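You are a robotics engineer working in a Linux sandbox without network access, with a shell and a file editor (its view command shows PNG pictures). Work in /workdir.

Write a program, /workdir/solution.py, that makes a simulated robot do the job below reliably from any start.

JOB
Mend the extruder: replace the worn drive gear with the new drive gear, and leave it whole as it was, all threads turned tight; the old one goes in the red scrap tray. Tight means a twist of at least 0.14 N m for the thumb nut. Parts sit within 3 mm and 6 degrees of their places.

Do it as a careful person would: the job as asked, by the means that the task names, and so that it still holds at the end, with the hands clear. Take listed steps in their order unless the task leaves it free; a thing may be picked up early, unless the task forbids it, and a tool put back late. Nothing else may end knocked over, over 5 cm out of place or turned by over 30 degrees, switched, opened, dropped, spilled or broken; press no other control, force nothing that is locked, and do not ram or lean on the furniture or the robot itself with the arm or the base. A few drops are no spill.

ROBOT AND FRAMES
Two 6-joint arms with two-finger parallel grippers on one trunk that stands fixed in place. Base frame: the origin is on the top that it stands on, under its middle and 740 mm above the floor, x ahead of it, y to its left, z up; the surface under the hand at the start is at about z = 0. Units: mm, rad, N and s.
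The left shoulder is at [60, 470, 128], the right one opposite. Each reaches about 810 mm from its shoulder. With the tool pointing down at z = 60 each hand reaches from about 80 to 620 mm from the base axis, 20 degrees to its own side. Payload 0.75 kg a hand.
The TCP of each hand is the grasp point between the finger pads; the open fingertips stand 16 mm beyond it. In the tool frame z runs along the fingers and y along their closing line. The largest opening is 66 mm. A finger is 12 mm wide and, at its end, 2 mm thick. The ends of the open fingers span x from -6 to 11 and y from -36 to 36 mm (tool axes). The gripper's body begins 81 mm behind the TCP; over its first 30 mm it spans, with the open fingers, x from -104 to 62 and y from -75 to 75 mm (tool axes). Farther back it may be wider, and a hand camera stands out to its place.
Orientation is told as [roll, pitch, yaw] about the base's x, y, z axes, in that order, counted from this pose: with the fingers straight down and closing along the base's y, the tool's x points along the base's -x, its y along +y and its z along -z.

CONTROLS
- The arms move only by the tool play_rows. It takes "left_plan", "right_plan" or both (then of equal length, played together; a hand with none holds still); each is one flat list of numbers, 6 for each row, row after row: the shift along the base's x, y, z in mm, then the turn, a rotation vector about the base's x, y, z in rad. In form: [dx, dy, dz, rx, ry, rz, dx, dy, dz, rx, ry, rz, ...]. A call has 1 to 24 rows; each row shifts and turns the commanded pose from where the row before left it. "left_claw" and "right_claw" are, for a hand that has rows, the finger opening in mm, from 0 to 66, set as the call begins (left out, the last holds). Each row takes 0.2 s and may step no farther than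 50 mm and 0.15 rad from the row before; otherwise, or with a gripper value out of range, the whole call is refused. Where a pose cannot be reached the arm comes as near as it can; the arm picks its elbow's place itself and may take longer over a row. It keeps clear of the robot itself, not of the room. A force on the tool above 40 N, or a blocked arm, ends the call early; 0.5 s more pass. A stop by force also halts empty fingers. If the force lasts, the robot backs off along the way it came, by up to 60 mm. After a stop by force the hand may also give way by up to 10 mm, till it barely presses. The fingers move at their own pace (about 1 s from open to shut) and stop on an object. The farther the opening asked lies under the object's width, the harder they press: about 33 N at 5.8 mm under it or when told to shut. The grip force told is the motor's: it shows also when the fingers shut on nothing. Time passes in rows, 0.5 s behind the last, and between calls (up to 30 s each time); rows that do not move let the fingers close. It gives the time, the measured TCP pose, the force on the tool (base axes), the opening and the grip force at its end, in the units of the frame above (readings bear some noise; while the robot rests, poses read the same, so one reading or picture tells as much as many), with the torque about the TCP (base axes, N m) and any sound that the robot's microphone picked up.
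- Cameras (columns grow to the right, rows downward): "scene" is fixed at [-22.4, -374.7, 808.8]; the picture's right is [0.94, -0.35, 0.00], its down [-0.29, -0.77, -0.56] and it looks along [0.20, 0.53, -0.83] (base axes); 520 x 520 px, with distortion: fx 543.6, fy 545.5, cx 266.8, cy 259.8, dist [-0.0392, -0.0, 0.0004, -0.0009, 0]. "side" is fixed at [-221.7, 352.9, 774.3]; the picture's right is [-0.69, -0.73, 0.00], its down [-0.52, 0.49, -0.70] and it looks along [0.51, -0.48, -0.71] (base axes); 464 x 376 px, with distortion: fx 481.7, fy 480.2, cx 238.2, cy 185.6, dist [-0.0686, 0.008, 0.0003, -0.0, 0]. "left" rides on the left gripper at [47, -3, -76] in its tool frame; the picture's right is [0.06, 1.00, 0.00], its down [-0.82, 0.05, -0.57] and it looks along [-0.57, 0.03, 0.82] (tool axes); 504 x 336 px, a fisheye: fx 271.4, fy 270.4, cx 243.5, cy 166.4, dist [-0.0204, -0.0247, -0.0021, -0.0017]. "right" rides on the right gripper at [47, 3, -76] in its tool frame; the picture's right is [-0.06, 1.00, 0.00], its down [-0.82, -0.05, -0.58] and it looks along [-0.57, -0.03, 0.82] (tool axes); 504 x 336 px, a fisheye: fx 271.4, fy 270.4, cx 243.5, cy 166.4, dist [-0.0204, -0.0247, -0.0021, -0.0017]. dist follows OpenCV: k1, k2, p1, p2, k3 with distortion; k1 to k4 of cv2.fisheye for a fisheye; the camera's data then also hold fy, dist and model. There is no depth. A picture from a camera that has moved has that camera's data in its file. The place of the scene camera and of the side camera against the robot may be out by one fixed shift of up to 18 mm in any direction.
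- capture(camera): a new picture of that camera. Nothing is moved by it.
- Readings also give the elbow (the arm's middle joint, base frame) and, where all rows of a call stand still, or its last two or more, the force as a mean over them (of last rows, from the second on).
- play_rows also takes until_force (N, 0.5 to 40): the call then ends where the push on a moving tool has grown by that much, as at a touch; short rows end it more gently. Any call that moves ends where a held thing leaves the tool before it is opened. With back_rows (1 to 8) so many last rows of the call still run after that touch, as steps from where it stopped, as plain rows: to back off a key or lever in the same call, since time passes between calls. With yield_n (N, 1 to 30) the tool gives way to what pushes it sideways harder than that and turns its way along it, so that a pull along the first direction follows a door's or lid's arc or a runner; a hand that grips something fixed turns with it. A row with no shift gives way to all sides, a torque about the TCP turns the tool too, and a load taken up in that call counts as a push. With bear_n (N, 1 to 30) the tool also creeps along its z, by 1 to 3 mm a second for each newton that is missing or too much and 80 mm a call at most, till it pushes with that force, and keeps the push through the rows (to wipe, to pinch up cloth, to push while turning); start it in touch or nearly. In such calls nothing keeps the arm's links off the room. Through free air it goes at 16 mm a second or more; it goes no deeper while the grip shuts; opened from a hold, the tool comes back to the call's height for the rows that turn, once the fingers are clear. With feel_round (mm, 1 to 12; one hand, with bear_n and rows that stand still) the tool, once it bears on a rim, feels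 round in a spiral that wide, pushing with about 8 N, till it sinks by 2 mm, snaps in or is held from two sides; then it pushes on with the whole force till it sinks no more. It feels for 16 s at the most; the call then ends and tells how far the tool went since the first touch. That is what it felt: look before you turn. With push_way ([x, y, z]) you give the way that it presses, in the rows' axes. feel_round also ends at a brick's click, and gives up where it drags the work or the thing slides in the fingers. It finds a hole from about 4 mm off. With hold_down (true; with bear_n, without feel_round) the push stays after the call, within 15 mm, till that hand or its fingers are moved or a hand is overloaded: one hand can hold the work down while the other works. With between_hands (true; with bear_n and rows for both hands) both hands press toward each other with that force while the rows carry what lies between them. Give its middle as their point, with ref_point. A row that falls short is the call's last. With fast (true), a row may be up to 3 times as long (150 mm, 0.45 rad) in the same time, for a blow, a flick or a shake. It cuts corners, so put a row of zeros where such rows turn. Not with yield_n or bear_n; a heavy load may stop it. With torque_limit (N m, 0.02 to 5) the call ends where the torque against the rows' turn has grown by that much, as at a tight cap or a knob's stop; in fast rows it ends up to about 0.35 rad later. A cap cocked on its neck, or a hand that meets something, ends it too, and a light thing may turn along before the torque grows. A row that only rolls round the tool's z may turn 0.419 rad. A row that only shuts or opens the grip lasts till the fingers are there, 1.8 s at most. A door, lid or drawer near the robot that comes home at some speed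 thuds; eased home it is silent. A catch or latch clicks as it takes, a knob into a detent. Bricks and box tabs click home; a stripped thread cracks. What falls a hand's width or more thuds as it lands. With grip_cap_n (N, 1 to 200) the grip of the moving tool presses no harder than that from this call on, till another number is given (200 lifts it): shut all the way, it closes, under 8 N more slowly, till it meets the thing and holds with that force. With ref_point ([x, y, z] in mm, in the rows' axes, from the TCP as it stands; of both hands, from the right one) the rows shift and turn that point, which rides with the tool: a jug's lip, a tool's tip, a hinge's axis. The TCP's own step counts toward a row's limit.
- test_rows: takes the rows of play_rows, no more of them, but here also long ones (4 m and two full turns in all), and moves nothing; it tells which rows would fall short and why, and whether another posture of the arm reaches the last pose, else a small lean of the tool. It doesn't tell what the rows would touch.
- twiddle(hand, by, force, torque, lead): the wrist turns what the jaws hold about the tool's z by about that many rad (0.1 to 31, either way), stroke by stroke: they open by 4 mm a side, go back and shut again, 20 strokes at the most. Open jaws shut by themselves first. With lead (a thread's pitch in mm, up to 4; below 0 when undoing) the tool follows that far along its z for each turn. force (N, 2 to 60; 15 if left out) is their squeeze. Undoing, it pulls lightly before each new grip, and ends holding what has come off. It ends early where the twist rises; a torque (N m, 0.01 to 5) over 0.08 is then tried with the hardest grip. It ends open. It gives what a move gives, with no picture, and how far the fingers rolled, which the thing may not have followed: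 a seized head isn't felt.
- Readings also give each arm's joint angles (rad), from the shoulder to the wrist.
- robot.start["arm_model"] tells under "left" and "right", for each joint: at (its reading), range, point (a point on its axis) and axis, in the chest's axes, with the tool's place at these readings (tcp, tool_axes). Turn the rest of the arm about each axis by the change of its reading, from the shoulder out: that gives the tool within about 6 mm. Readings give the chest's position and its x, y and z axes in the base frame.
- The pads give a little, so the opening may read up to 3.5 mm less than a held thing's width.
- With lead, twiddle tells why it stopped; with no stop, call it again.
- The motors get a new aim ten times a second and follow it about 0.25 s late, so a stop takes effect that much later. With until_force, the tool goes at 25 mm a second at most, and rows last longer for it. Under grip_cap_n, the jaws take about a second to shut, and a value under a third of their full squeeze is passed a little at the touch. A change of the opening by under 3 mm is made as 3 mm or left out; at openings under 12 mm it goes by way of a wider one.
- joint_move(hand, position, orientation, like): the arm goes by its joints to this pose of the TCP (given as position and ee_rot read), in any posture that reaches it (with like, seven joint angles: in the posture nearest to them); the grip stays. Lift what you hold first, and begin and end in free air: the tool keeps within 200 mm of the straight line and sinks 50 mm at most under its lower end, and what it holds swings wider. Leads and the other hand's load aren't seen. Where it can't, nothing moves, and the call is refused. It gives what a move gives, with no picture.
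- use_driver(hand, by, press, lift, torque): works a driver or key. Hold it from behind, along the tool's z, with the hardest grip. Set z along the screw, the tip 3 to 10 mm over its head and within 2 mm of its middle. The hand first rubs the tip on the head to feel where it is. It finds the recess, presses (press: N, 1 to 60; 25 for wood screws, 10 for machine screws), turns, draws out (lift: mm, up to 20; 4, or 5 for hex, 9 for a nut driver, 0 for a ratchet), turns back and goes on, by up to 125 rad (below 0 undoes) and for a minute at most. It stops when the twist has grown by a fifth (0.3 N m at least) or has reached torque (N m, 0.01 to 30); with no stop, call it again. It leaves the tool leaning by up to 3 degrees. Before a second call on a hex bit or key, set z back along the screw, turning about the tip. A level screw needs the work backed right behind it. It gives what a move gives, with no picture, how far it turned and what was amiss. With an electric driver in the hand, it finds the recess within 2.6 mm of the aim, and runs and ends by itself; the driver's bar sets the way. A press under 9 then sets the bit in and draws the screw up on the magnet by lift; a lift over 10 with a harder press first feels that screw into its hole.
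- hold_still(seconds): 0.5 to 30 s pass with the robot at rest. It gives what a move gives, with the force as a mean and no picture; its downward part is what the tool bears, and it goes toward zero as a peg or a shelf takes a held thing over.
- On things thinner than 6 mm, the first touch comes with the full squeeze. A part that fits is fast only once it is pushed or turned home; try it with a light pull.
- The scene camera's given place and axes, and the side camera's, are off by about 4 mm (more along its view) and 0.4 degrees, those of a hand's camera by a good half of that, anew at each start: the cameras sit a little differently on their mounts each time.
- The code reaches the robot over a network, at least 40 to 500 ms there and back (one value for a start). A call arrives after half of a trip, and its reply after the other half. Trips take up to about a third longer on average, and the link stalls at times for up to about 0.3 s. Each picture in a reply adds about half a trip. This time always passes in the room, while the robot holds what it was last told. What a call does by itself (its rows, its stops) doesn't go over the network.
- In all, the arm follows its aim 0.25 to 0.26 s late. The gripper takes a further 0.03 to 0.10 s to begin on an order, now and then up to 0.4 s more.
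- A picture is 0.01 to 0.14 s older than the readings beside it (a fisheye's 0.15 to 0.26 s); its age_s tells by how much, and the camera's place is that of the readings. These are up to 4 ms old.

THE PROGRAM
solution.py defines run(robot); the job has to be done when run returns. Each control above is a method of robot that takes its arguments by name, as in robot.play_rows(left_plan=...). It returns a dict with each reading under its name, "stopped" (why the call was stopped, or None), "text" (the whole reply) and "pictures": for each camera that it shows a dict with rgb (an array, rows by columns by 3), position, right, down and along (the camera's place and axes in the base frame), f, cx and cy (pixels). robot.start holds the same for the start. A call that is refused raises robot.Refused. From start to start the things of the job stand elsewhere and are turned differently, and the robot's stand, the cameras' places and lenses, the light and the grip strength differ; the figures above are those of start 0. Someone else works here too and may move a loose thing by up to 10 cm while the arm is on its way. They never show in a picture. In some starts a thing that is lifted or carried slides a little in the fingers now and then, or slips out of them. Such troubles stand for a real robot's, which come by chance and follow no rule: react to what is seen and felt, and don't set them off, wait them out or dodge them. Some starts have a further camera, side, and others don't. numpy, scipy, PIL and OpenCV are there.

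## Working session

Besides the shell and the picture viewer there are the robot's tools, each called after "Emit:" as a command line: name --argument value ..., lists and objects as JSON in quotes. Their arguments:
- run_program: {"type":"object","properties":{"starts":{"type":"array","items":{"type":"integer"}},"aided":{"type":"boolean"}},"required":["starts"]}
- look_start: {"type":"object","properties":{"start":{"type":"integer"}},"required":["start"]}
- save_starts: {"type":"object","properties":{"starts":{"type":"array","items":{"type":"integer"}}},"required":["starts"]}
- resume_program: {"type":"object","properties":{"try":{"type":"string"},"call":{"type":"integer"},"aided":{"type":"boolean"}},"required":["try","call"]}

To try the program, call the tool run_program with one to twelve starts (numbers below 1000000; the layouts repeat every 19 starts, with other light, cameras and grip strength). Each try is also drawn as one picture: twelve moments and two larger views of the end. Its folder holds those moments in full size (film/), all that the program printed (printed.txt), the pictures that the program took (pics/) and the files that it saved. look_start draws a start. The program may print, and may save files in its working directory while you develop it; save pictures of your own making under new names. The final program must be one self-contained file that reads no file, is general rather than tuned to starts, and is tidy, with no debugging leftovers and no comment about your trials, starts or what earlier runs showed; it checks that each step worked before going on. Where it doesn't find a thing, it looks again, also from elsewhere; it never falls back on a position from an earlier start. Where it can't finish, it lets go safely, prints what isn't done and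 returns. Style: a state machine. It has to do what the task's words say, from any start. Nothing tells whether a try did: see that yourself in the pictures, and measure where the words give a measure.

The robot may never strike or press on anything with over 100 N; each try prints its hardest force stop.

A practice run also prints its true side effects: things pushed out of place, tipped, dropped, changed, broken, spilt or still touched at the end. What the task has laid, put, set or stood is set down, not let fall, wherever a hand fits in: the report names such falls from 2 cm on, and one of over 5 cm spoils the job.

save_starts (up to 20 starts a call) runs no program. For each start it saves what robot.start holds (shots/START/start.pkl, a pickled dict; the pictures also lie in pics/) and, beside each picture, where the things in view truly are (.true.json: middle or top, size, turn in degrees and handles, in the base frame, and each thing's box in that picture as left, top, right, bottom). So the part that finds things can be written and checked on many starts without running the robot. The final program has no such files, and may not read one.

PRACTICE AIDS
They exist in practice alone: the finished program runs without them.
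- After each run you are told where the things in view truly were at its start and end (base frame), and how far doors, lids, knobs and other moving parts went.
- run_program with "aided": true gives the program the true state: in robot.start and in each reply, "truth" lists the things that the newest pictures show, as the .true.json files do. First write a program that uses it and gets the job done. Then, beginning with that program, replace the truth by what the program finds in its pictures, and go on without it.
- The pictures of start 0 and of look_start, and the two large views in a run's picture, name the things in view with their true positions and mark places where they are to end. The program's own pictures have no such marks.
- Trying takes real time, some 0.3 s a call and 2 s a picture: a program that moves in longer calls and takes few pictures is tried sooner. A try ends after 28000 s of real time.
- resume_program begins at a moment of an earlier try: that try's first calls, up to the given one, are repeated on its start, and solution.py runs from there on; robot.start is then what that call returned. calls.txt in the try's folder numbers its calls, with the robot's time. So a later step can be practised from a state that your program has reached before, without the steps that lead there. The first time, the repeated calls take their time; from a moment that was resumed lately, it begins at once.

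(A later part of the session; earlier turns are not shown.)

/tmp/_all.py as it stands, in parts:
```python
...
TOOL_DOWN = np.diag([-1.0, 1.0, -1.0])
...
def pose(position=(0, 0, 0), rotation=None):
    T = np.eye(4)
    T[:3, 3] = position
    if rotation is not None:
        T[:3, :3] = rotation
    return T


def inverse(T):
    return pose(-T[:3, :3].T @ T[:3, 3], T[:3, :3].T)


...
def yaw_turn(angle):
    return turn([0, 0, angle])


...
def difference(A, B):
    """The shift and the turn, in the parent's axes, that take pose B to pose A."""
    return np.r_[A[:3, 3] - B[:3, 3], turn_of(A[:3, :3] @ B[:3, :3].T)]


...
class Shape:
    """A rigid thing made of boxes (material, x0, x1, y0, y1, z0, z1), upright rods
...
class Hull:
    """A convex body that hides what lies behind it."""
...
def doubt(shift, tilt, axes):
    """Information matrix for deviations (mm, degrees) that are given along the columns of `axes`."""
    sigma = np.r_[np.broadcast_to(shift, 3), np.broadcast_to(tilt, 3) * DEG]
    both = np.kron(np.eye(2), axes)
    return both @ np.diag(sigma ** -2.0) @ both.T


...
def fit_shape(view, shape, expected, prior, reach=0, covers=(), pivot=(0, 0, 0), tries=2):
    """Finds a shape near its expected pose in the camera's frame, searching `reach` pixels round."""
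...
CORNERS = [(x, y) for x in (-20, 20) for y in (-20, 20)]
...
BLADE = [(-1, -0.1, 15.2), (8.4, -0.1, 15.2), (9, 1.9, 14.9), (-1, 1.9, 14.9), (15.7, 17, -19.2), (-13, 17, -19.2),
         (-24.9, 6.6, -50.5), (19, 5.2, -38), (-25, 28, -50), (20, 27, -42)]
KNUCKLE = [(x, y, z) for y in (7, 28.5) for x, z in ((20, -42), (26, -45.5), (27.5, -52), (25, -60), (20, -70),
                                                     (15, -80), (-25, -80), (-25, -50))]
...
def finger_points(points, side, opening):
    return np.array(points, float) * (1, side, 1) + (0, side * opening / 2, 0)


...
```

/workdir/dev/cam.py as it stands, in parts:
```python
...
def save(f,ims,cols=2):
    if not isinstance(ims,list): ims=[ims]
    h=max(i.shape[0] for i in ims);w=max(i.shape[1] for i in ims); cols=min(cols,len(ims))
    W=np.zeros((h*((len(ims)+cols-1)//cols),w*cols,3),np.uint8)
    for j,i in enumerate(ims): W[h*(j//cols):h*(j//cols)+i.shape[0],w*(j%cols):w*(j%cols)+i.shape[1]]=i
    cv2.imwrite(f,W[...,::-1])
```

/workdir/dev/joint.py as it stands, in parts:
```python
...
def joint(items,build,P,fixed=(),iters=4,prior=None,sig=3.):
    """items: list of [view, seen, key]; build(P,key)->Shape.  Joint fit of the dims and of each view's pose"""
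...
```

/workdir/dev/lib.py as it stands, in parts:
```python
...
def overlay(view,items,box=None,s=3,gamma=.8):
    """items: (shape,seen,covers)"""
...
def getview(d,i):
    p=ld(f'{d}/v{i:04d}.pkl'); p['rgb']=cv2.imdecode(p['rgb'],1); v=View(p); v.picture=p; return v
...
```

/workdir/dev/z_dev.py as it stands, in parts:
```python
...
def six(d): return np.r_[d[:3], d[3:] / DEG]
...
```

View /tmp/v.png

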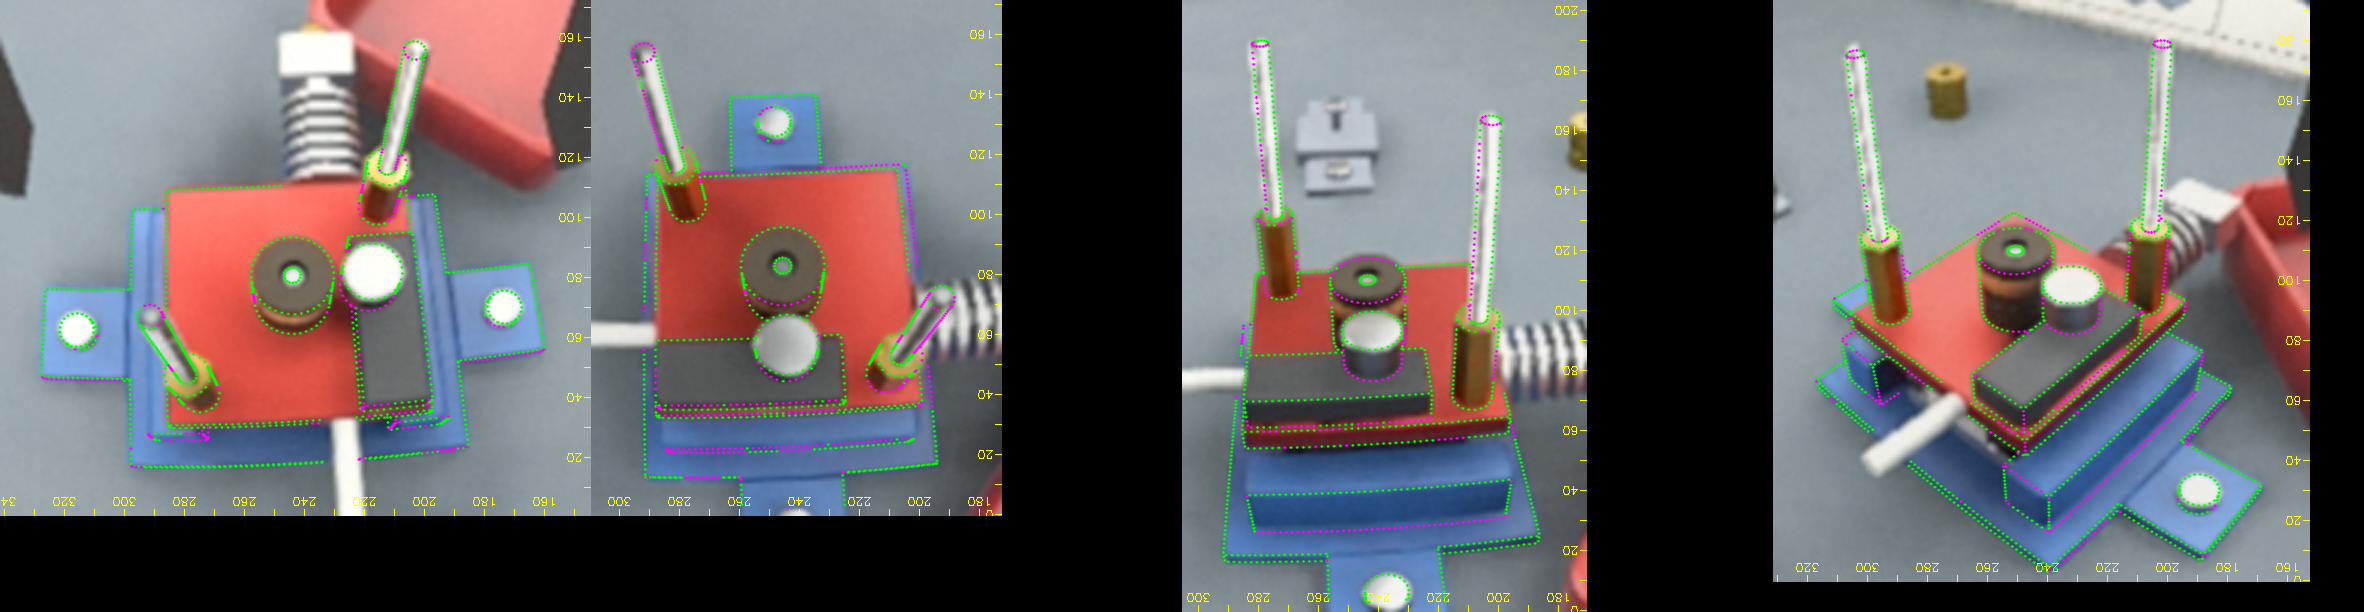

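View /tmp/w.png

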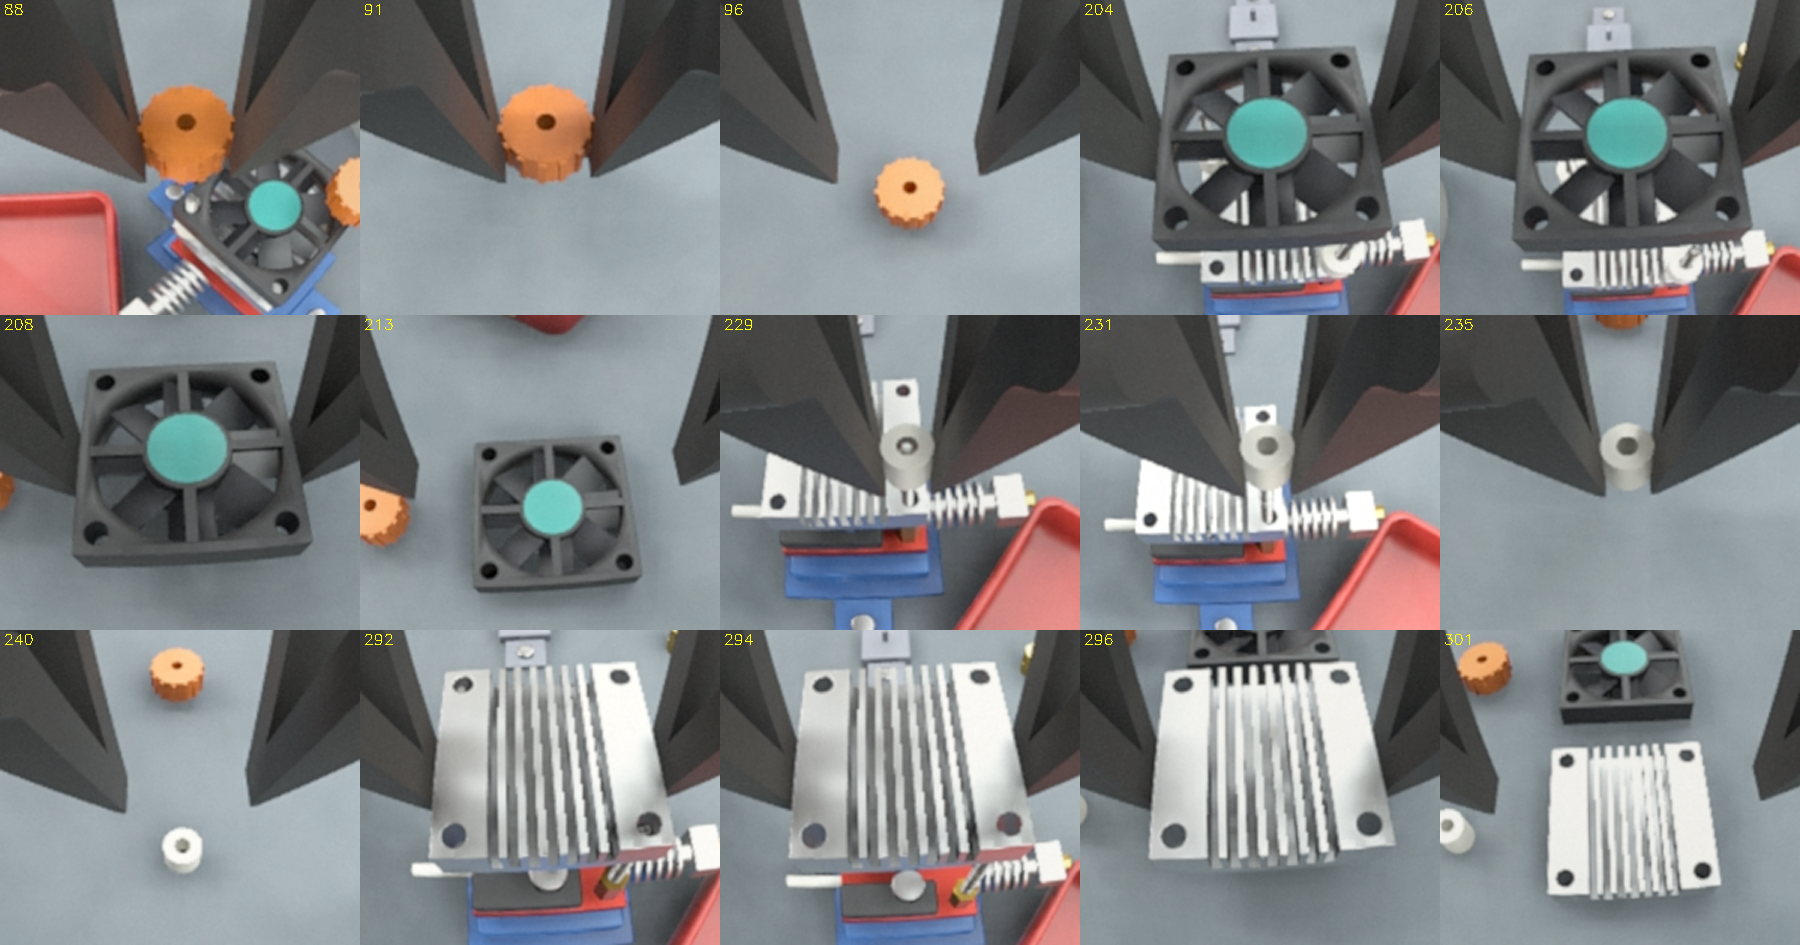

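```bash
cd /workdir; cat > /tmp/t12.py <<'E'
import sys; sys.path.insert(0,'/workdir/dev')
from fitmodel import *
from joint import joint
d='runs/009_start0'; M=ld('/tmp/mounts.pkl')['start0right']
def model(p,key):
    g=type('o',(),p)
    if key=='sink': return Shape([('metal',-g.sx,-g.bar,-g.sy,g.sy,0,12),('metal',g.bar,g.sx,-g.sy,g.sy,0,12),('cover',-g.bar+.01,g.bar-.01,-25,25,0,11.9)],[],[('hole',x,y,g.sh,12) for x,y in CORNERS],1.2345)
    if key=='fan': return Shape([('black',-g.fx,g.fx,-g.fx,g.fx,g.f0,11)],[],[('teal',0,0,g.hub,11)]+[('hole',x,y,g.fh,11) for x,y in CORNERS],1.2345)
    if key=='spacer': return Shape([],[('white',0,0,6,0,g.sz)],[('hole',0,0,g.sb,g.sz)],.8123)
P=dict(sx=25.1,sy=25.1,bar=14,sh=2.5,fx=25,f0=.3,hub=9.1,fh=2.5,sz=11,sb=2.4); items=[]
for i,k,z,w in ((290,'sink',17,49),(292,'sink',17,49),(294,'sink',17,49),(296,'sink',17,49),(301,'sink',52,66),(204,'fan',16.5,49),(206,'fan',16.5,49),(208,'fan',16.5,49),(213,'fan',52,66),(231,'spacer',17,11),(233,'spacer',17,11),(235,'spacer',17,11),(263,'spacer',17,11),(265,'spacer',17,11),(240,'spacer',56,30),(270,'spacer',52,30)):
    v=getview(d,i); exp=inverse(M)@inverse(pose((0,0,z),yaw_turn(np.pi/2)@TOOL_DOWN)); cov=[(Hull(finger_points(c,s,w)),inverse(M)) for s in(1,-1) for c in(BLADE,KNUCKLE)]
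    f=fit_shape(v,model(P,k),exp,doubt(3,2,np.eye(3)),20,cov,(0,0,6)); print(i,k,'%.2f'%f.agreement,f.count,six(difference(M@f.seen,M@exp)) if 0 else difference(M@f.seen,M@exp)*np.r_[1,1,1,[57.3]*3],np.sqrt(np.diag(np.linalg.inv(f.information+doubt(3,2,np.eye(3)))))*np.r_[1,1,1,[57.3]*3])
    items.append([v,f.seen,k,cov])
P=joint([i[:3] for i in items],model,P,iters=5,prior=doubt(3,1,np.eye(3)))
save('/tmp/v.png',[overlay(v,[(model(P,k),s,c)],s=3 if k!='spacer' else 6)[::-1,::-1] for v,s,k,c in [items[i] for i in (1,3,7,9)]],4)
E
python3 /tmp/t12.py
```

```text
290 sink 0.78 180 [-1.14 -0.01 -2.27  0.5  -0.78 -0.13] [0.07 0.08 0.23 0.4  0.57 0.27]
292 sink 0.88 180 [-1.15 -0.04 -2.27  0.55 -0.55 -0.23] [0.07 0.07 0.22 0.39 0.43 0.21]
294 sink 0.82 180 [-1.04 -0.04 -2.42  0.46 -0.34 -0.28] [0.07 0.07 0.24 0.41 0.42 0.2 ]
296 sink 0.81 180 [-1.17 -0.   -2.27  0.55 -0.68 -0.14] [0.06 0.07 0.22 0.35 0.4  0.2 ]
301 sink 0.90 209 [-0.99 -1.1   1.59  0.12  0.36  0.15] [0.07 0.1  0.31 0.54 0.62 0.33]
204 fan 0.92 298 [ 0.94 -0.1   0.13  0.51  0.28  0.19] [0.04 0.05 0.14 0.27 0.33 0.16]
206 fan 0.92 298 [ 0.92 -0.11  0.16  0.51  0.21  0.23] [0.04 0.05 0.14 0.27 0.34 0.16]
208 fan 0.95 298 [ 1.05 -0.09 -0.05  0.51  0.36  0.21] [0.05 0.05 0.15 0.27 0.36 0.16]
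213 fan 0.88 326 [ 0.68 -1.84  2.99  0.42  0.51 -0.35] [0.07 0.09 0.26 0.45 0.59 0.3 ]
231 spacer 0.50 61 [ 0.91 -0.13 -0.58  0.14  0.14 -0.  ] [0.19 0.25 1.86 1.61 1.84 1.92]
233 spacer 0.69 61 [ 1.19 -0.09 -1.16  0.13 -0.01 -0.  ] [0.17 0.18 1.49 1.48 1.8  1.9 ]
235 spacer 0.75 62 [ 1.16 -0.06 -1.1   0.09 -0.09 -0.  ] [0.19 0.17 1.52 1.49 1.88 1.94]
263 spacer 0.65 60 [ 2.36 -0.06  0.54  0.1   0.23  0.  ] [0.17 0.23 1.41 1.33 1.75 1.88]
265 spacer 0.84 61 [ 2.62  0.01  0.1  -0.13  0.21 -0.  ] [0.16 0.16 1.17 1.25 1.77 1.89]
240 spacer 0.97 111 [ 7.83  1.81  1.14  0.19  0.38 -0.  ] [0.1  0.44 1.32 1.29 1.5  1.76]
270 spacer 0.96 111 [-0.63 -3.51 -1.96  0.36 -0.44  0.  ] [0.1  0.33 1.33 1.33 1.44 1.75]
iter 0 agree 0.824 maxstep 0.26
iter 1 agree 0.831 maxstep 0.06
iter 2 agree 0.832 maxstep 0.07
iter 3 agree 0.832 maxstep 0.10
iter 4 agree 0.831 maxstep 0.00
sx=25.05, sy=24.90, bar=14.00(?), sh=2.56, fx=24.90, f0=0.19(?), hub=9.10, fh=2.56, sz=11.38(?), sb=2.34
```

View /tmp/v.png

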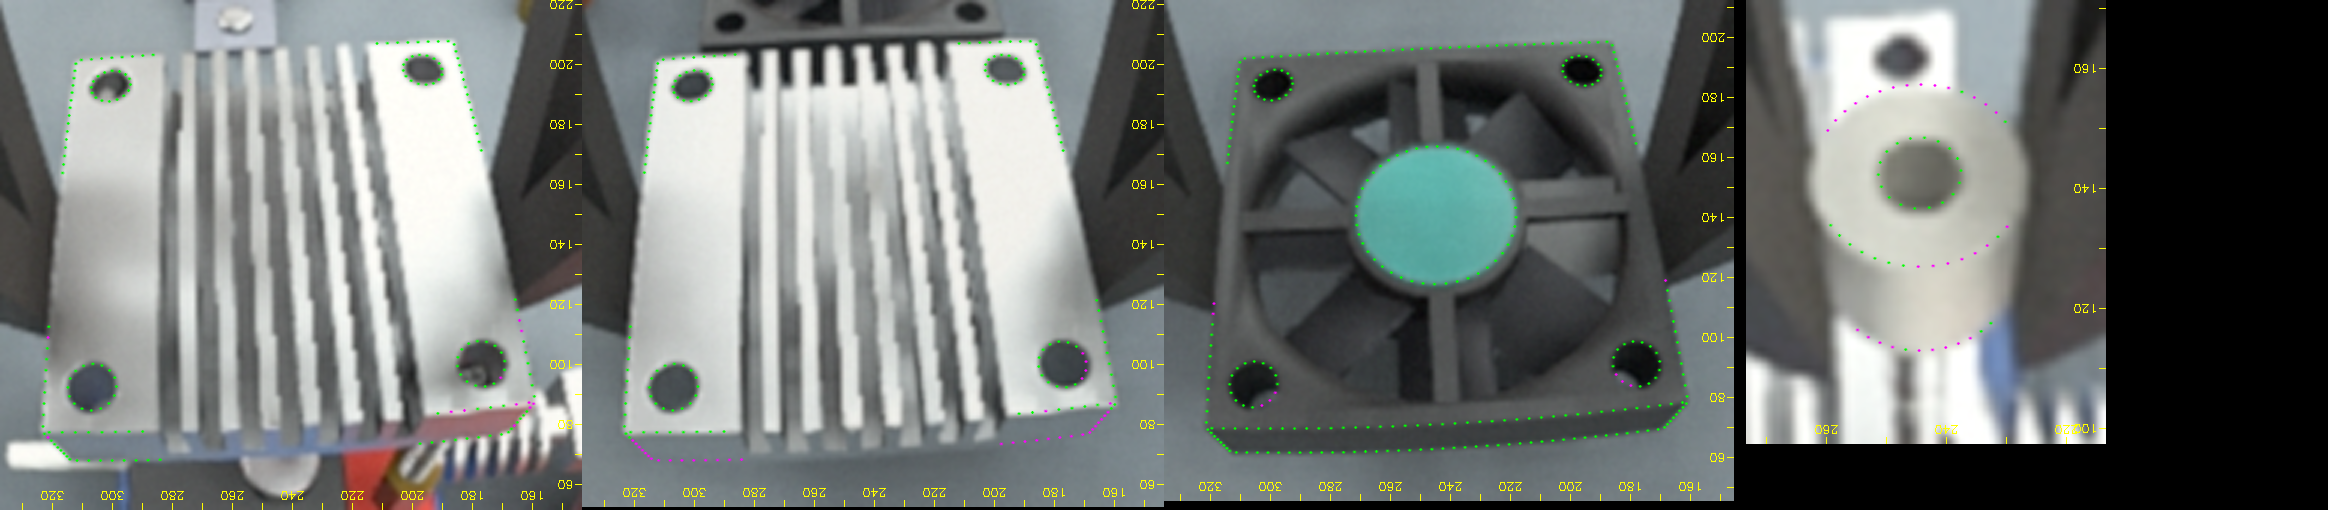

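```bash
cd /workdir; ls; ls src dev runs; cat src/p00_head.py; cat src/p10_view.py
```

```text
dev
pics
runs
shots
solution.py
src
start0
dev:
build.sh
cam.py
exp2.py
exp_base.py
fitfinger.py
fitmodel.py
joint.py
kin.py
lib.py
mont.py
show.py
z_dev.py

runs:
002_start0
004_start0
005_start0
006_start0
006_start1
006_start12
006_start13
006_start18
006_start2
006_start3
006_start4
006_start5
006_start6
006_start8
006_start9
007_start0
007_start6
008_start0
008_start6
009_start0
009_start6

src:
p00_head.py
p10_view.py
p20_things.py
p30_arm.py
import numpy as np
import cv2
from scipy import ndimage
from scipy.spatial import ConvexHull
from scipy.spatial.transform import Rotation

DEG = np.pi / 180
UP = np.array([0.0, 0.0, 1.0])
TOOL_DOWN = np.diag([-1.0, 1.0, -1.0])


# ---------------------------------------------------------------- poses

def turn(vector):
    return Rotation.from_rotvec(np.asarray(vector, float)).as_matrix()


def turn_of(matrix):
    return Rotation.from_matrix(matrix).as_rotvec()


def pose(position=(0, 0, 0), rotation=None):
    T = np.eye(4)
    T[:3, 3] = position
    if rotation is not None:
        T[:3, :3] = rotation
    return T


def inverse(T):
    return pose(-T[:3, :3].T @ T[:3, 3], T[:3, :3].T)


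def place(T, points):
    return np.asarray(points, float) @ T[:3, :3].T + T[:3, 3]


def nearest_rotation(matrix):
    u, _, v = np.linalg.svd(matrix)
    return u @ v


def unit(v):
    v = np.asarray(v, float)
    return v / (np.linalg.norm(v, axis=-1, keepdims=True) + 1e-12)


def yaw_turn(angle):
    return turn([0, 0, angle])


def wrap(angle, period=2 * np.pi):
    return (angle + period / 2) % period - period / 2


def difference(A, B):
    """The shift and the turn, in the parent's axes, that take pose B to pose A."""
    return np.r_[A[:3, 3] - B[:3, 3], turn_of(A[:3, :3] @ B[:3, :3].T)]


def moved(T, step):
    return pose(T[:3, 3] + step[:3], turn(step[3:]) @ T[:3, :3])


# ---------------------------------------------------------------- pictures

def ramp(value, low, high):
    return np.clip((value - low) / (high - low), 0, 1)


class View:
    """One picture with its lens; `told` is the camera's pose as the robot gives it."""

    def __init__(self, picture):
        self.rgb = np.asarray(picture["rgb"], np.float32)
        self.height, self.width = self.rgb.shape[:2]
        self.focal = np.array([picture["f"], picture.get("fy", picture["f"])], float)
        self.centre = np.array([picture["cx"], picture["cy"]], float)
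        self.dist = np.asarray(picture.get("dist", np.zeros(5)), float)
        self.fisheye = picture.get("model") == "fisheye"
        axes = np.c_[picture["right"], picture["down"], picture["along"]]
        self.told = pose(picture["position"], nearest_rotation(axes))
        self.smooth = cv2.GaussianBlur(self.rgb, (0, 0), 0.6)
        rows, columns = np.mgrid[:self.height, :self.width]
        self.hidden = self.fisheye & (np.hypot(columns - self.centre[0], rows - self.centre[1]) > 0.98 * self.focal[0])
        self.colours = self.colour_maps()

    def project(self, X):
        X = np.atleast_2d(X)
        k = self.dist
        if self.fisheye:
            r = np.hypot(X[:, 0], X[:, 1]) + 1e-12
            angle = np.minimum(np.arctan2(r, X[:, 2]), 1.3)
            a2 = angle * angle
            flat = X[:, :2] * (angle * (1 + a2 * (k[0] + a2 * (k[1] + a2 * (k[2] + a2 * k[3])))) / r)[:, None]
        else:
            x, y = (X[:, :2] / np.maximum(X[:, 2:], 1e-6)).T
            r2 = np.minimum(x * x + y * y, 1.5)
            s = 1 + r2 * (k[0] + r2 * (k[1] + r2 * k[4]))
            flat = np.c_[x * s + 2 * k[2] * x * y + k[3] * (r2 + 2 * x * x),
                         y * s + k[2] * (r2 + 2 * y * y) + 2 * k[3] * x * y]
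        return flat * self.focal + self.centre

    def rays(self, pixels):
        flat = (np.atleast_2d(np.asarray(pixels, float)) - self.centre) / self.focal
        k = self.dist
        if self.fisheye:
            r = np.linalg.norm(flat, axis=1) + 1e-12
            angle = r.copy()
            for _ in range(8):
                a2 = np.minimum(angle * angle, 1.7)
                angle = r / (1 + a2 * (k[0] + a2 * (k[1] + a2 * (k[2] + a2 * k[3]))))
            return np.c_[flat * (np.sin(angle) / r)[:, None], np.cos(angle)]
        plain = cv2.undistortPoints(flat[:, None], np.eye(3), k)[:, 0]
        return unit(np.c_[plain, np.ones(len(plain))])

    def sample(self, image, pixels):
        """Bilinear samples of an image at an (n, m, 2) array of pixels."""
        at = np.asarray(pixels, np.float32)
        return cv2.remap(image, at[..., 0], at[..., 1], cv2.INTER_LINEAR, borderMode=cv2.BORDER_REPLICATE)

    def shows(self, pixels, margin=3):
        u, v = np.round(pixels).astype(int).T
        inside = (u >= margin) & (v >= margin) & (u < self.width - margin) & (v < self.height - margin)
        return inside & ~self.hidden[np.clip(v, 0, self.height - 1), np.clip(u, 0, self.width - 1)]

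    def colour_maps(self):
        """How much each pixel looks like each material, from 0 to 1."""
        log = np.log(self.smooth + 10)
        red, green, blue = log[..., 0], log[..., 1], log[..., 2]
        light = np.log(self.smooth.max(axis=2) + 10)
        mat = (blue - red > -0.08) & (blue - red < 0.55) & (light > np.percentile(light, 35))
        self.mat = np.median(log[mat] if mat.sum() > 500 else log.reshape(-1, 3), axis=0)
        rg, bg = red - green, blue - green
        bright = light - self.mat.max()
        return {
            "blue": ramp(blue - red - (self.mat[2] - self.mat[0]), 0.2, 0.55) * ramp(bg, 0.15, 0.3),
            "red": ramp(rg, 0.3, 0.6) * ramp(bg, -0.45, -0.25),
            "orange": ramp(rg, 0.1, 0.25) * ramp(-bg, 0.15, 0.35),
            "gold": ramp(-bg, 0.15, 0.45) * ramp(-rg, -0.55, -0.35),
            "teal": ramp(-rg, 0.3, 0.55) * ramp(-bg, -0.25, -0.1),
            "black": 1.5 * ramp(-bright, -0.2, 1.2),
            "hole": -bright,
            "white": 1.2 * ramp(bright, -0.4, 0.6) * ramp(-np.abs(red - blue), -0.5, -0.3),
        }


# ---------------------------------------------------------------- shapes

class Shape:
    """A rigid thing made of boxes (material, x0, x1, y0, y1, z0, z1), upright rods
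    (material, x, y, radius, z0, z1) and round marks on level faces (material, x, y, radius, z).
    Solids of the material "cover" only hide what lies behind them."""

    def __init__(self, boxes=(), rods=(), marks=(), spacing=1.2):
        self.boxes, self.rods, self.marks, self.spacing = list(boxes), list(rods), list(marks), spacing
        self.materials = [solid[0] for solid in self.boxes + self.rods + self.marks]
        self.box_array = np.array([b[1:] for b in self.boxes], float).reshape(-1, 3, 2)
        self.rod_array = np.array([r[1:] for r in self.rods], float).reshape(-1, 5)
        self.fixed_edges = None

    def __add__(self, other):
        return Shape(self.boxes + other.boxes, self.rods + other.rods, self.marks + other.marks, self.spacing)

    def shifted(self, x, y, z):
        return Shape([(m, a + x, b + x, c + y, d + y, e + z, f + z) for m, a, b, c, d, e, f in self.boxes],
                     [(m, a + x, b + y, r, e + z, f + z) for m, a, b, r, e, f in self.rods],
                     [(m, a + x, b + y, r, e + z) for m, a, b, r, e in self.marks], self.spacing)

    def line(self, a, b):
        a, b = np.asarray(a, float), np.asarray(b, float)
        count = max(1, int(np.linalg.norm(b - a) / self.spacing))
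        points = a + (b - a) * ((np.arange(count) + 0.5) / count)[:, None]
        return np.c_[points, np.tile(unit(b - a), (count, 1))]

    def circle(self, x, y, radius, z):
        angle = np.linspace(0, 2 * np.pi, max(16, int(2 * np.pi * radius / self.spacing)), endpoint=False)
        c, s, one = np.cos(angle), np.sin(angle), np.ones_like(angle)
        return np.c_[x + radius * c, y + radius * s, z * one, -s, c, 0 * one]

    def edges(self, eye):
        """Points and tangents, as rows of six, along every edge and outline seen from `eye`."""
        if self.fixed_edges is None:
            found = [self.circle(*mark[1:]) for mark in self.marks]
            for box, limits in zip(self.boxes, self.box_array):
                for axis in range(3 if box[0] != "cover" else 0):
                    for i in (0, 1):
                        for j in (0, 1):
                            ends = np.zeros((2, 3))
                            ends[:, axis] = limits[axis]
                            ends[:, (axis + 1) % 3] = limits[(axis + 1) % 3, i]
                            ends[:, (axis + 2) % 3] = limits[(axis + 2) % 3, j]
                            found.append(self.line(*ends))
            for material, x, y, radius, low, high in self.rods:
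                if material != "cover":
                    found += [self.circle(x, y, radius, low), self.circle(x, y, radius, high)]
            self.fixed_edges = found
        found = list(self.fixed_edges)
        for material, x, y, radius, low, high in self.rods:
            distance = np.hypot(eye[0] - x, eye[1] - y)
            if material != "cover" and distance > radius * 1.2:
                for sign in (-1, 1):
                    angle = np.arctan2(eye[1] - y, eye[0] - x) + sign * np.arccos(radius / distance)
                    u, v = x + radius * np.cos(angle), y + radius * np.sin(angle)
                    found.append(self.line((u, v, low), (u, v, high)))
        return np.vstack(found)

    def cast(self, eye, rays):
        """For each ray: the distance to the first hit, the solid (-1 for none) and its face."""
        count = len(rays)
        safe = np.where(np.abs(rays) < 1e-9, 1e-9, rays)
        reach, faces = [np.full((count, 1), 1e8)], [np.zeros((count, 1), int)]
        if self.boxes:
            t = (self.box_array[None] - eye[None, None, :, None]) / safe[:, None, :, None]
            enter, leave = np.minimum(t[..., 0], t[..., 1]), np.maximum(t[..., 0], t[..., 1]).min(axis=2)
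            first = enter.max(axis=2)
            reach.append(np.where((first < leave) & (first > 0), first, 1e9))
            faces.append(enter.argmax(axis=2))
        if self.rods:
            x, y, radius, low, high = self.rod_array.T
            dx, dy = eye[0] - x, eye[1] - y
            a = safe[:, :1] ** 2 + safe[:, 1:2] ** 2
            b = safe[:, :1] * dx + safe[:, 1:2] * dy
            root = b * b - a * (dx * dx + dy * dy - radius ** 2)
            half = np.sqrt(np.maximum(root, 0))
            t0, t1 = (low - eye[2]) / safe[:, 2:], (high - eye[2]) / safe[:, 2:]
            wall, cap = (-b - half) / a, np.minimum(t0, t1)
            first, leave = np.maximum(wall, cap), np.minimum((-b + half) / a, np.maximum(t0, t1))
            reach.append(np.where((root > 0) & (first < leave) & (first > 0), first, 1e9))
            faces.append(np.where(cap > wall, 2, 3))
        reach, faces = np.hstack(reach), np.hstack(faces)
        column, rows = reach.argmin(axis=1), np.arange(count)
        distance, face, solid = reach[rows, column], faces[rows, column], column - 1
        hit = eye + rays * distance[:, None]
        for i, (_, x, y, radius, z) in enumerate(self.marks):
            on = (np.abs(hit[:, 2] - z) < 0.05) & (np.hypot(hit[:, 0] - x, hit[:, 1] - y) < radius)
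            solid[on] = len(self.boxes) + len(self.rods) + i
        return distance, solid, face


class Hull:
    """A convex body that hides what lies behind it."""

    def __init__(self, corners):
        self.planes = ConvexHull(corners).equations

    def cast(self, eye, rays):
        slope = rays @ self.planes[:, :3].T
        t = -(self.planes[:, :3] @ eye + self.planes[:, 3]) / np.where(np.abs(slope) < 1e-9, 1e-9, slope)
        enter, leave = np.where(slope < 0, t, 0).max(axis=1), np.where(slope >= 0, t, 1e9).min(axis=1)
        return (np.where(enter < leave, enter, 1e9),)


class Outline:
    """The edges of a shape that a camera should see, with the materials on their two sides."""

    def __init__(self, view, shape, seen, covers=()):
        back = inverse(seen)
        eye = back[:3, 3]
        edges = shape.edges(eye)
        pixels, normals = pixel_normals(view, seen, edges)
        keep = view.shows(pixels) & (place(seen, edges[:, :3])[:, 2] > 10)
        edges, pixels, normals = edges[keep], pixels[keep], normals[keep]
        own = np.linalg.norm(edges[:, :3] - eye, axis=1)
        keep = shape.cast(eye, unit(edges[:, :3] - eye))[0] > own - 0.4
        edges, pixels, normals, own = edges[keep], pixels[keep], normals[keep], own[keep]
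        names = np.array(shape.materials + ["ground"])
        sides, keep = [], np.ones(len(edges), bool)
        for offset in (-0.4, 0.4, -2.4, 2.4):
            rays = view.rays(pixels + offset * normals)
            distance, solid, face = shape.cast(eye, rays @ back[:3, :3].T)
            sides.append((names[solid], face, distance))
            for cover, where in covers:
                local = inverse(where)
                wide = view.rays(pixels + 1.5 * offset * normals) @ local[:3, :3].T
                keep &= cover.cast(local[:3, 3], wide)[0] > own + 1

        def alike(a, b):
            return (a[0] == b[0]) & (a[1] == b[1])

        keep &= ~alike(sides[0], sides[1])
        for material, _, distance in sides:
            keep &= ~((material == "cover") & (distance < own + 3))
        self.edges = edges[keep]
        self.before, self.after = sides[0][0][keep], sides[1][0][keep]
        clear = (alike(sides[0], sides[2]) & alike(sides[1], sides[3]))[keep]
        self.weights = np.where(clear, 1.0, 0.3) * np.where(self.before == self.after, 0.5, 1.0)


def pixel_normals(view, seen, edges):
    pixels = view.project(place(seen, edges[:, :3]))
    along = unit(view.project(place(seen, edges[:, :3] + 0.05 * edges[:, 3:])) - pixels)
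    return pixels, np.c_[-along[:, 1], along[:, 0]]


def edge_strength(view, outline, pixels, normals, offsets):
    """How well the picture shows the expected edge at each offset along each normal."""
    at = pixels[:, None] + normals[:, None] * offsets[None, :, None]
    across, along = normals[:, None], np.c_[normals[:, 1], -normals[:, 0]][:, None]
    step = sum(view.sample(view.smooth, at + 0.7 * across + k * along)
               - view.sample(view.smooth, at - 0.7 * across + k * along) for k in (-1, 0, 1)) / 3
    size = np.linalg.norm(step, axis=2)
    level = np.linalg.norm(view.sample(view.smooth, at), axis=2)
    agreement, known = np.full_like(size, -1), np.zeros(len(pixels), bool)
    for material, colour in view.colours.items():
        sign = (outline.after == material).astype(float) - (outline.before == material)
        rows = sign != 0
        if rows.any():
            change = (view.sample(colour, at[rows] + 2 * across[rows])
                      - view.sample(colour, at[rows] - 2 * across[rows]))
            agreement[rows] = np.maximum(agreement[rows], sign[rows, None] * change)
            known |= rows
    fitting = np.where(known[:, None], 0.1 + 0.9 * ramp(agreement, -0.1, 0.4), 0.6)
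    return size, fitting * size / (size + 5 + 0.04 * level)


def match_edges(view, outline, pixels, normals, radius):
    """The offset along each normal to the most likely edge, and the trust in it from 0 to 1."""
    offsets = np.arange(-np.ceil(radius) - 1, np.ceil(radius) + 1.01, 0.5)
    size, strength = edge_strength(view, outline, pixels, normals, offsets)
    left, middle, right = size[:, :-2], size[:, 1:-1], size[:, 2:]
    score = np.where((middle >= left) & (middle > right), strength[:, 1:-1], 0)
    best = (score * np.exp(-0.5 * (offsets[1:-1] / (0.7 * radius)) ** 2)).argmax(axis=1)
    rows = np.arange(len(pixels))
    a, b, c = left[rows, best], middle[rows, best], right[rows, best]
    finer = np.clip(0.5 * (a - c) / np.minimum(a - 2 * b + c, -1e-6), -0.5, 0.5)
    return offsets[1:-1][best] + 0.5 * finer, score[rows, best]


def pose_slopes(view, seen, points, pixels, normals, pivot):
    """The change of each edge's offset with a shift of the shape and with a turn about the pivot."""
    X = place(seen, points)
    gradient = np.stack([((view.project(X + 0.01 * e) - pixels) * normals).sum(axis=1) / 0.01
                         for e in np.eye(3)], axis=1)
    return np.c_[gradient, np.cross(X - pivot, gradient)]


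class Fit:
    """A shape's pose in a camera's frame, how well it is known, and the share of edges that agree."""

    def __init__(self, seen, information, agreement, count):
        self.seen, self.information, self.agreement, self.count = seen, information, agreement, count


def doubt(shift, tilt, axes):
    """Information matrix for deviations (mm, degrees) that are given along the columns of `axes`."""
    sigma = np.r_[np.broadcast_to(shift, 3), np.broadcast_to(tilt, 3) * DEG]
    both = np.kron(np.eye(2), axes)
    return both @ np.diag(sigma ** -2.0) @ both.T


def refine(view, outline, start, expected, prior, radii, pivot=(0, 0, 0)):
    """Pulls an outline onto the picture's edges, held back by the prior round the expected pose."""
    shift = pose(pivot)
    current, expected = start @ shift, expected @ shift
    information, trust, offset = prior, np.zeros(1), np.zeros(1)
    count = len(outline.edges)
    for radius in radii if count >= 8 else ():
        seen = current @ inverse(shift)
        pixels, normals = pixel_normals(view, seen, outline.edges)
        offset, trust = match_edges(view, outline, pixels, normals, radius)
        slopes = pose_slopes(view, seen, outline.edges[:, :3], pixels, normals, current[:3, 3])
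        step = np.zeros(6)
        for scale in (0.6 * radius, 0.35 * radius, 0.25 * radius):
            scale = max(scale, 0.5)
            weight = outline.weights * trust / (1 + ((offset - slopes @ step) / scale) ** 2) ** 2 / (2 * scale) ** 2
            information = slopes.T @ (slopes * weight[:, None])
            step = np.linalg.solve(information + prior,
                                   slopes.T @ (weight * offset) + prior @ difference(expected, current))
        current, offset = moved(current, step), offset - slopes @ step
    agreement = np.average(ramp(trust, 0.1, 0.5) * (np.abs(offset) < 1.0), weights=outline.weights) if count >= 8 else 0.0
    return Fit(current @ inverse(shift), information, agreement, count)


def best_shifts(view, outline, seen, reach, count):
    """The shifts in the picture, up to `reach` pixels, at which the outline lies best on edges."""
    pixels, normals = pixel_normals(view, seen, outline.edges)
    span = np.arange(-reach, reach + 0.01, 1.0)
    grid = np.stack(np.meshgrid(span, span), axis=-1)
    total = np.zeros(grid.shape[:2])
    stride = max(1, len(pixels) // 250)
    images = dict(view.colours, any=view.smooth)
    for i in range(0, len(pixels), stride):
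        at = grid + pixels[i]
        score, known = 0, False
        for sign, material in ((-1, outline.before[i]), (1, outline.after[i])):
            if material in images and outline.before[i] != outline.after[i]:
                score = score + sign * (view.sample(images[material], at + 1.5 * normals[i])
                                        - view.sample(images[material], at - 1.5 * normals[i]))
                known = True
        size = np.linalg.norm(view.sample(view.smooth, at + normals[i]) - view.sample(view.smooth, at - normals[i]), axis=2)
        total += outline.weights[i] * (0.5 * size / (size + 20) + (np.clip(score, -0.3, 0.7) if known else 0))
    total = cv2.GaussianBlur(total, (0, 0), 1.0)
    peaks = np.argwhere(total == ndimage.maximum_filter(total, 5))
    peaks = sorted(peaks, key=lambda p: -total[p[0], p[1]])[:count]
    return [grid[r, c] for r, c in peaks]


def fit_shape(view, shape, expected, prior, reach=0, covers=(), pivot=(0, 0, 0), tries=2):
    """Finds a shape near its expected pose in the camera's frame, searching `reach` pixels round."""
    starts = [expected]
    outline = Outline(view, shape, expected, covers)
    if reach and len(outline.edges) >= 8:
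        middle = place(expected, pivot)
        pixel = view.project(middle)
        starts = [pose(view.rays(pixel + shift)[0] * np.linalg.norm(middle) - middle) @ expected
                  for shift in best_shifts(view, outline, expected, reach, tries)]
    fits = []
    for start in starts:
        rough = refine(view, Outline(view, shape, start, covers) if reach else outline,
                       start, expected, prior, (6, 5, 4, 3) if reach > 8 else (4, 3), pivot)
        fits.append(refine(view, Outline(view, shape, rough.seen, covers),
                           rough.seen, expected, prior, (3, 2, 2), pivot))
    return max(fits, key=lambda fit: fit.agreement)
```

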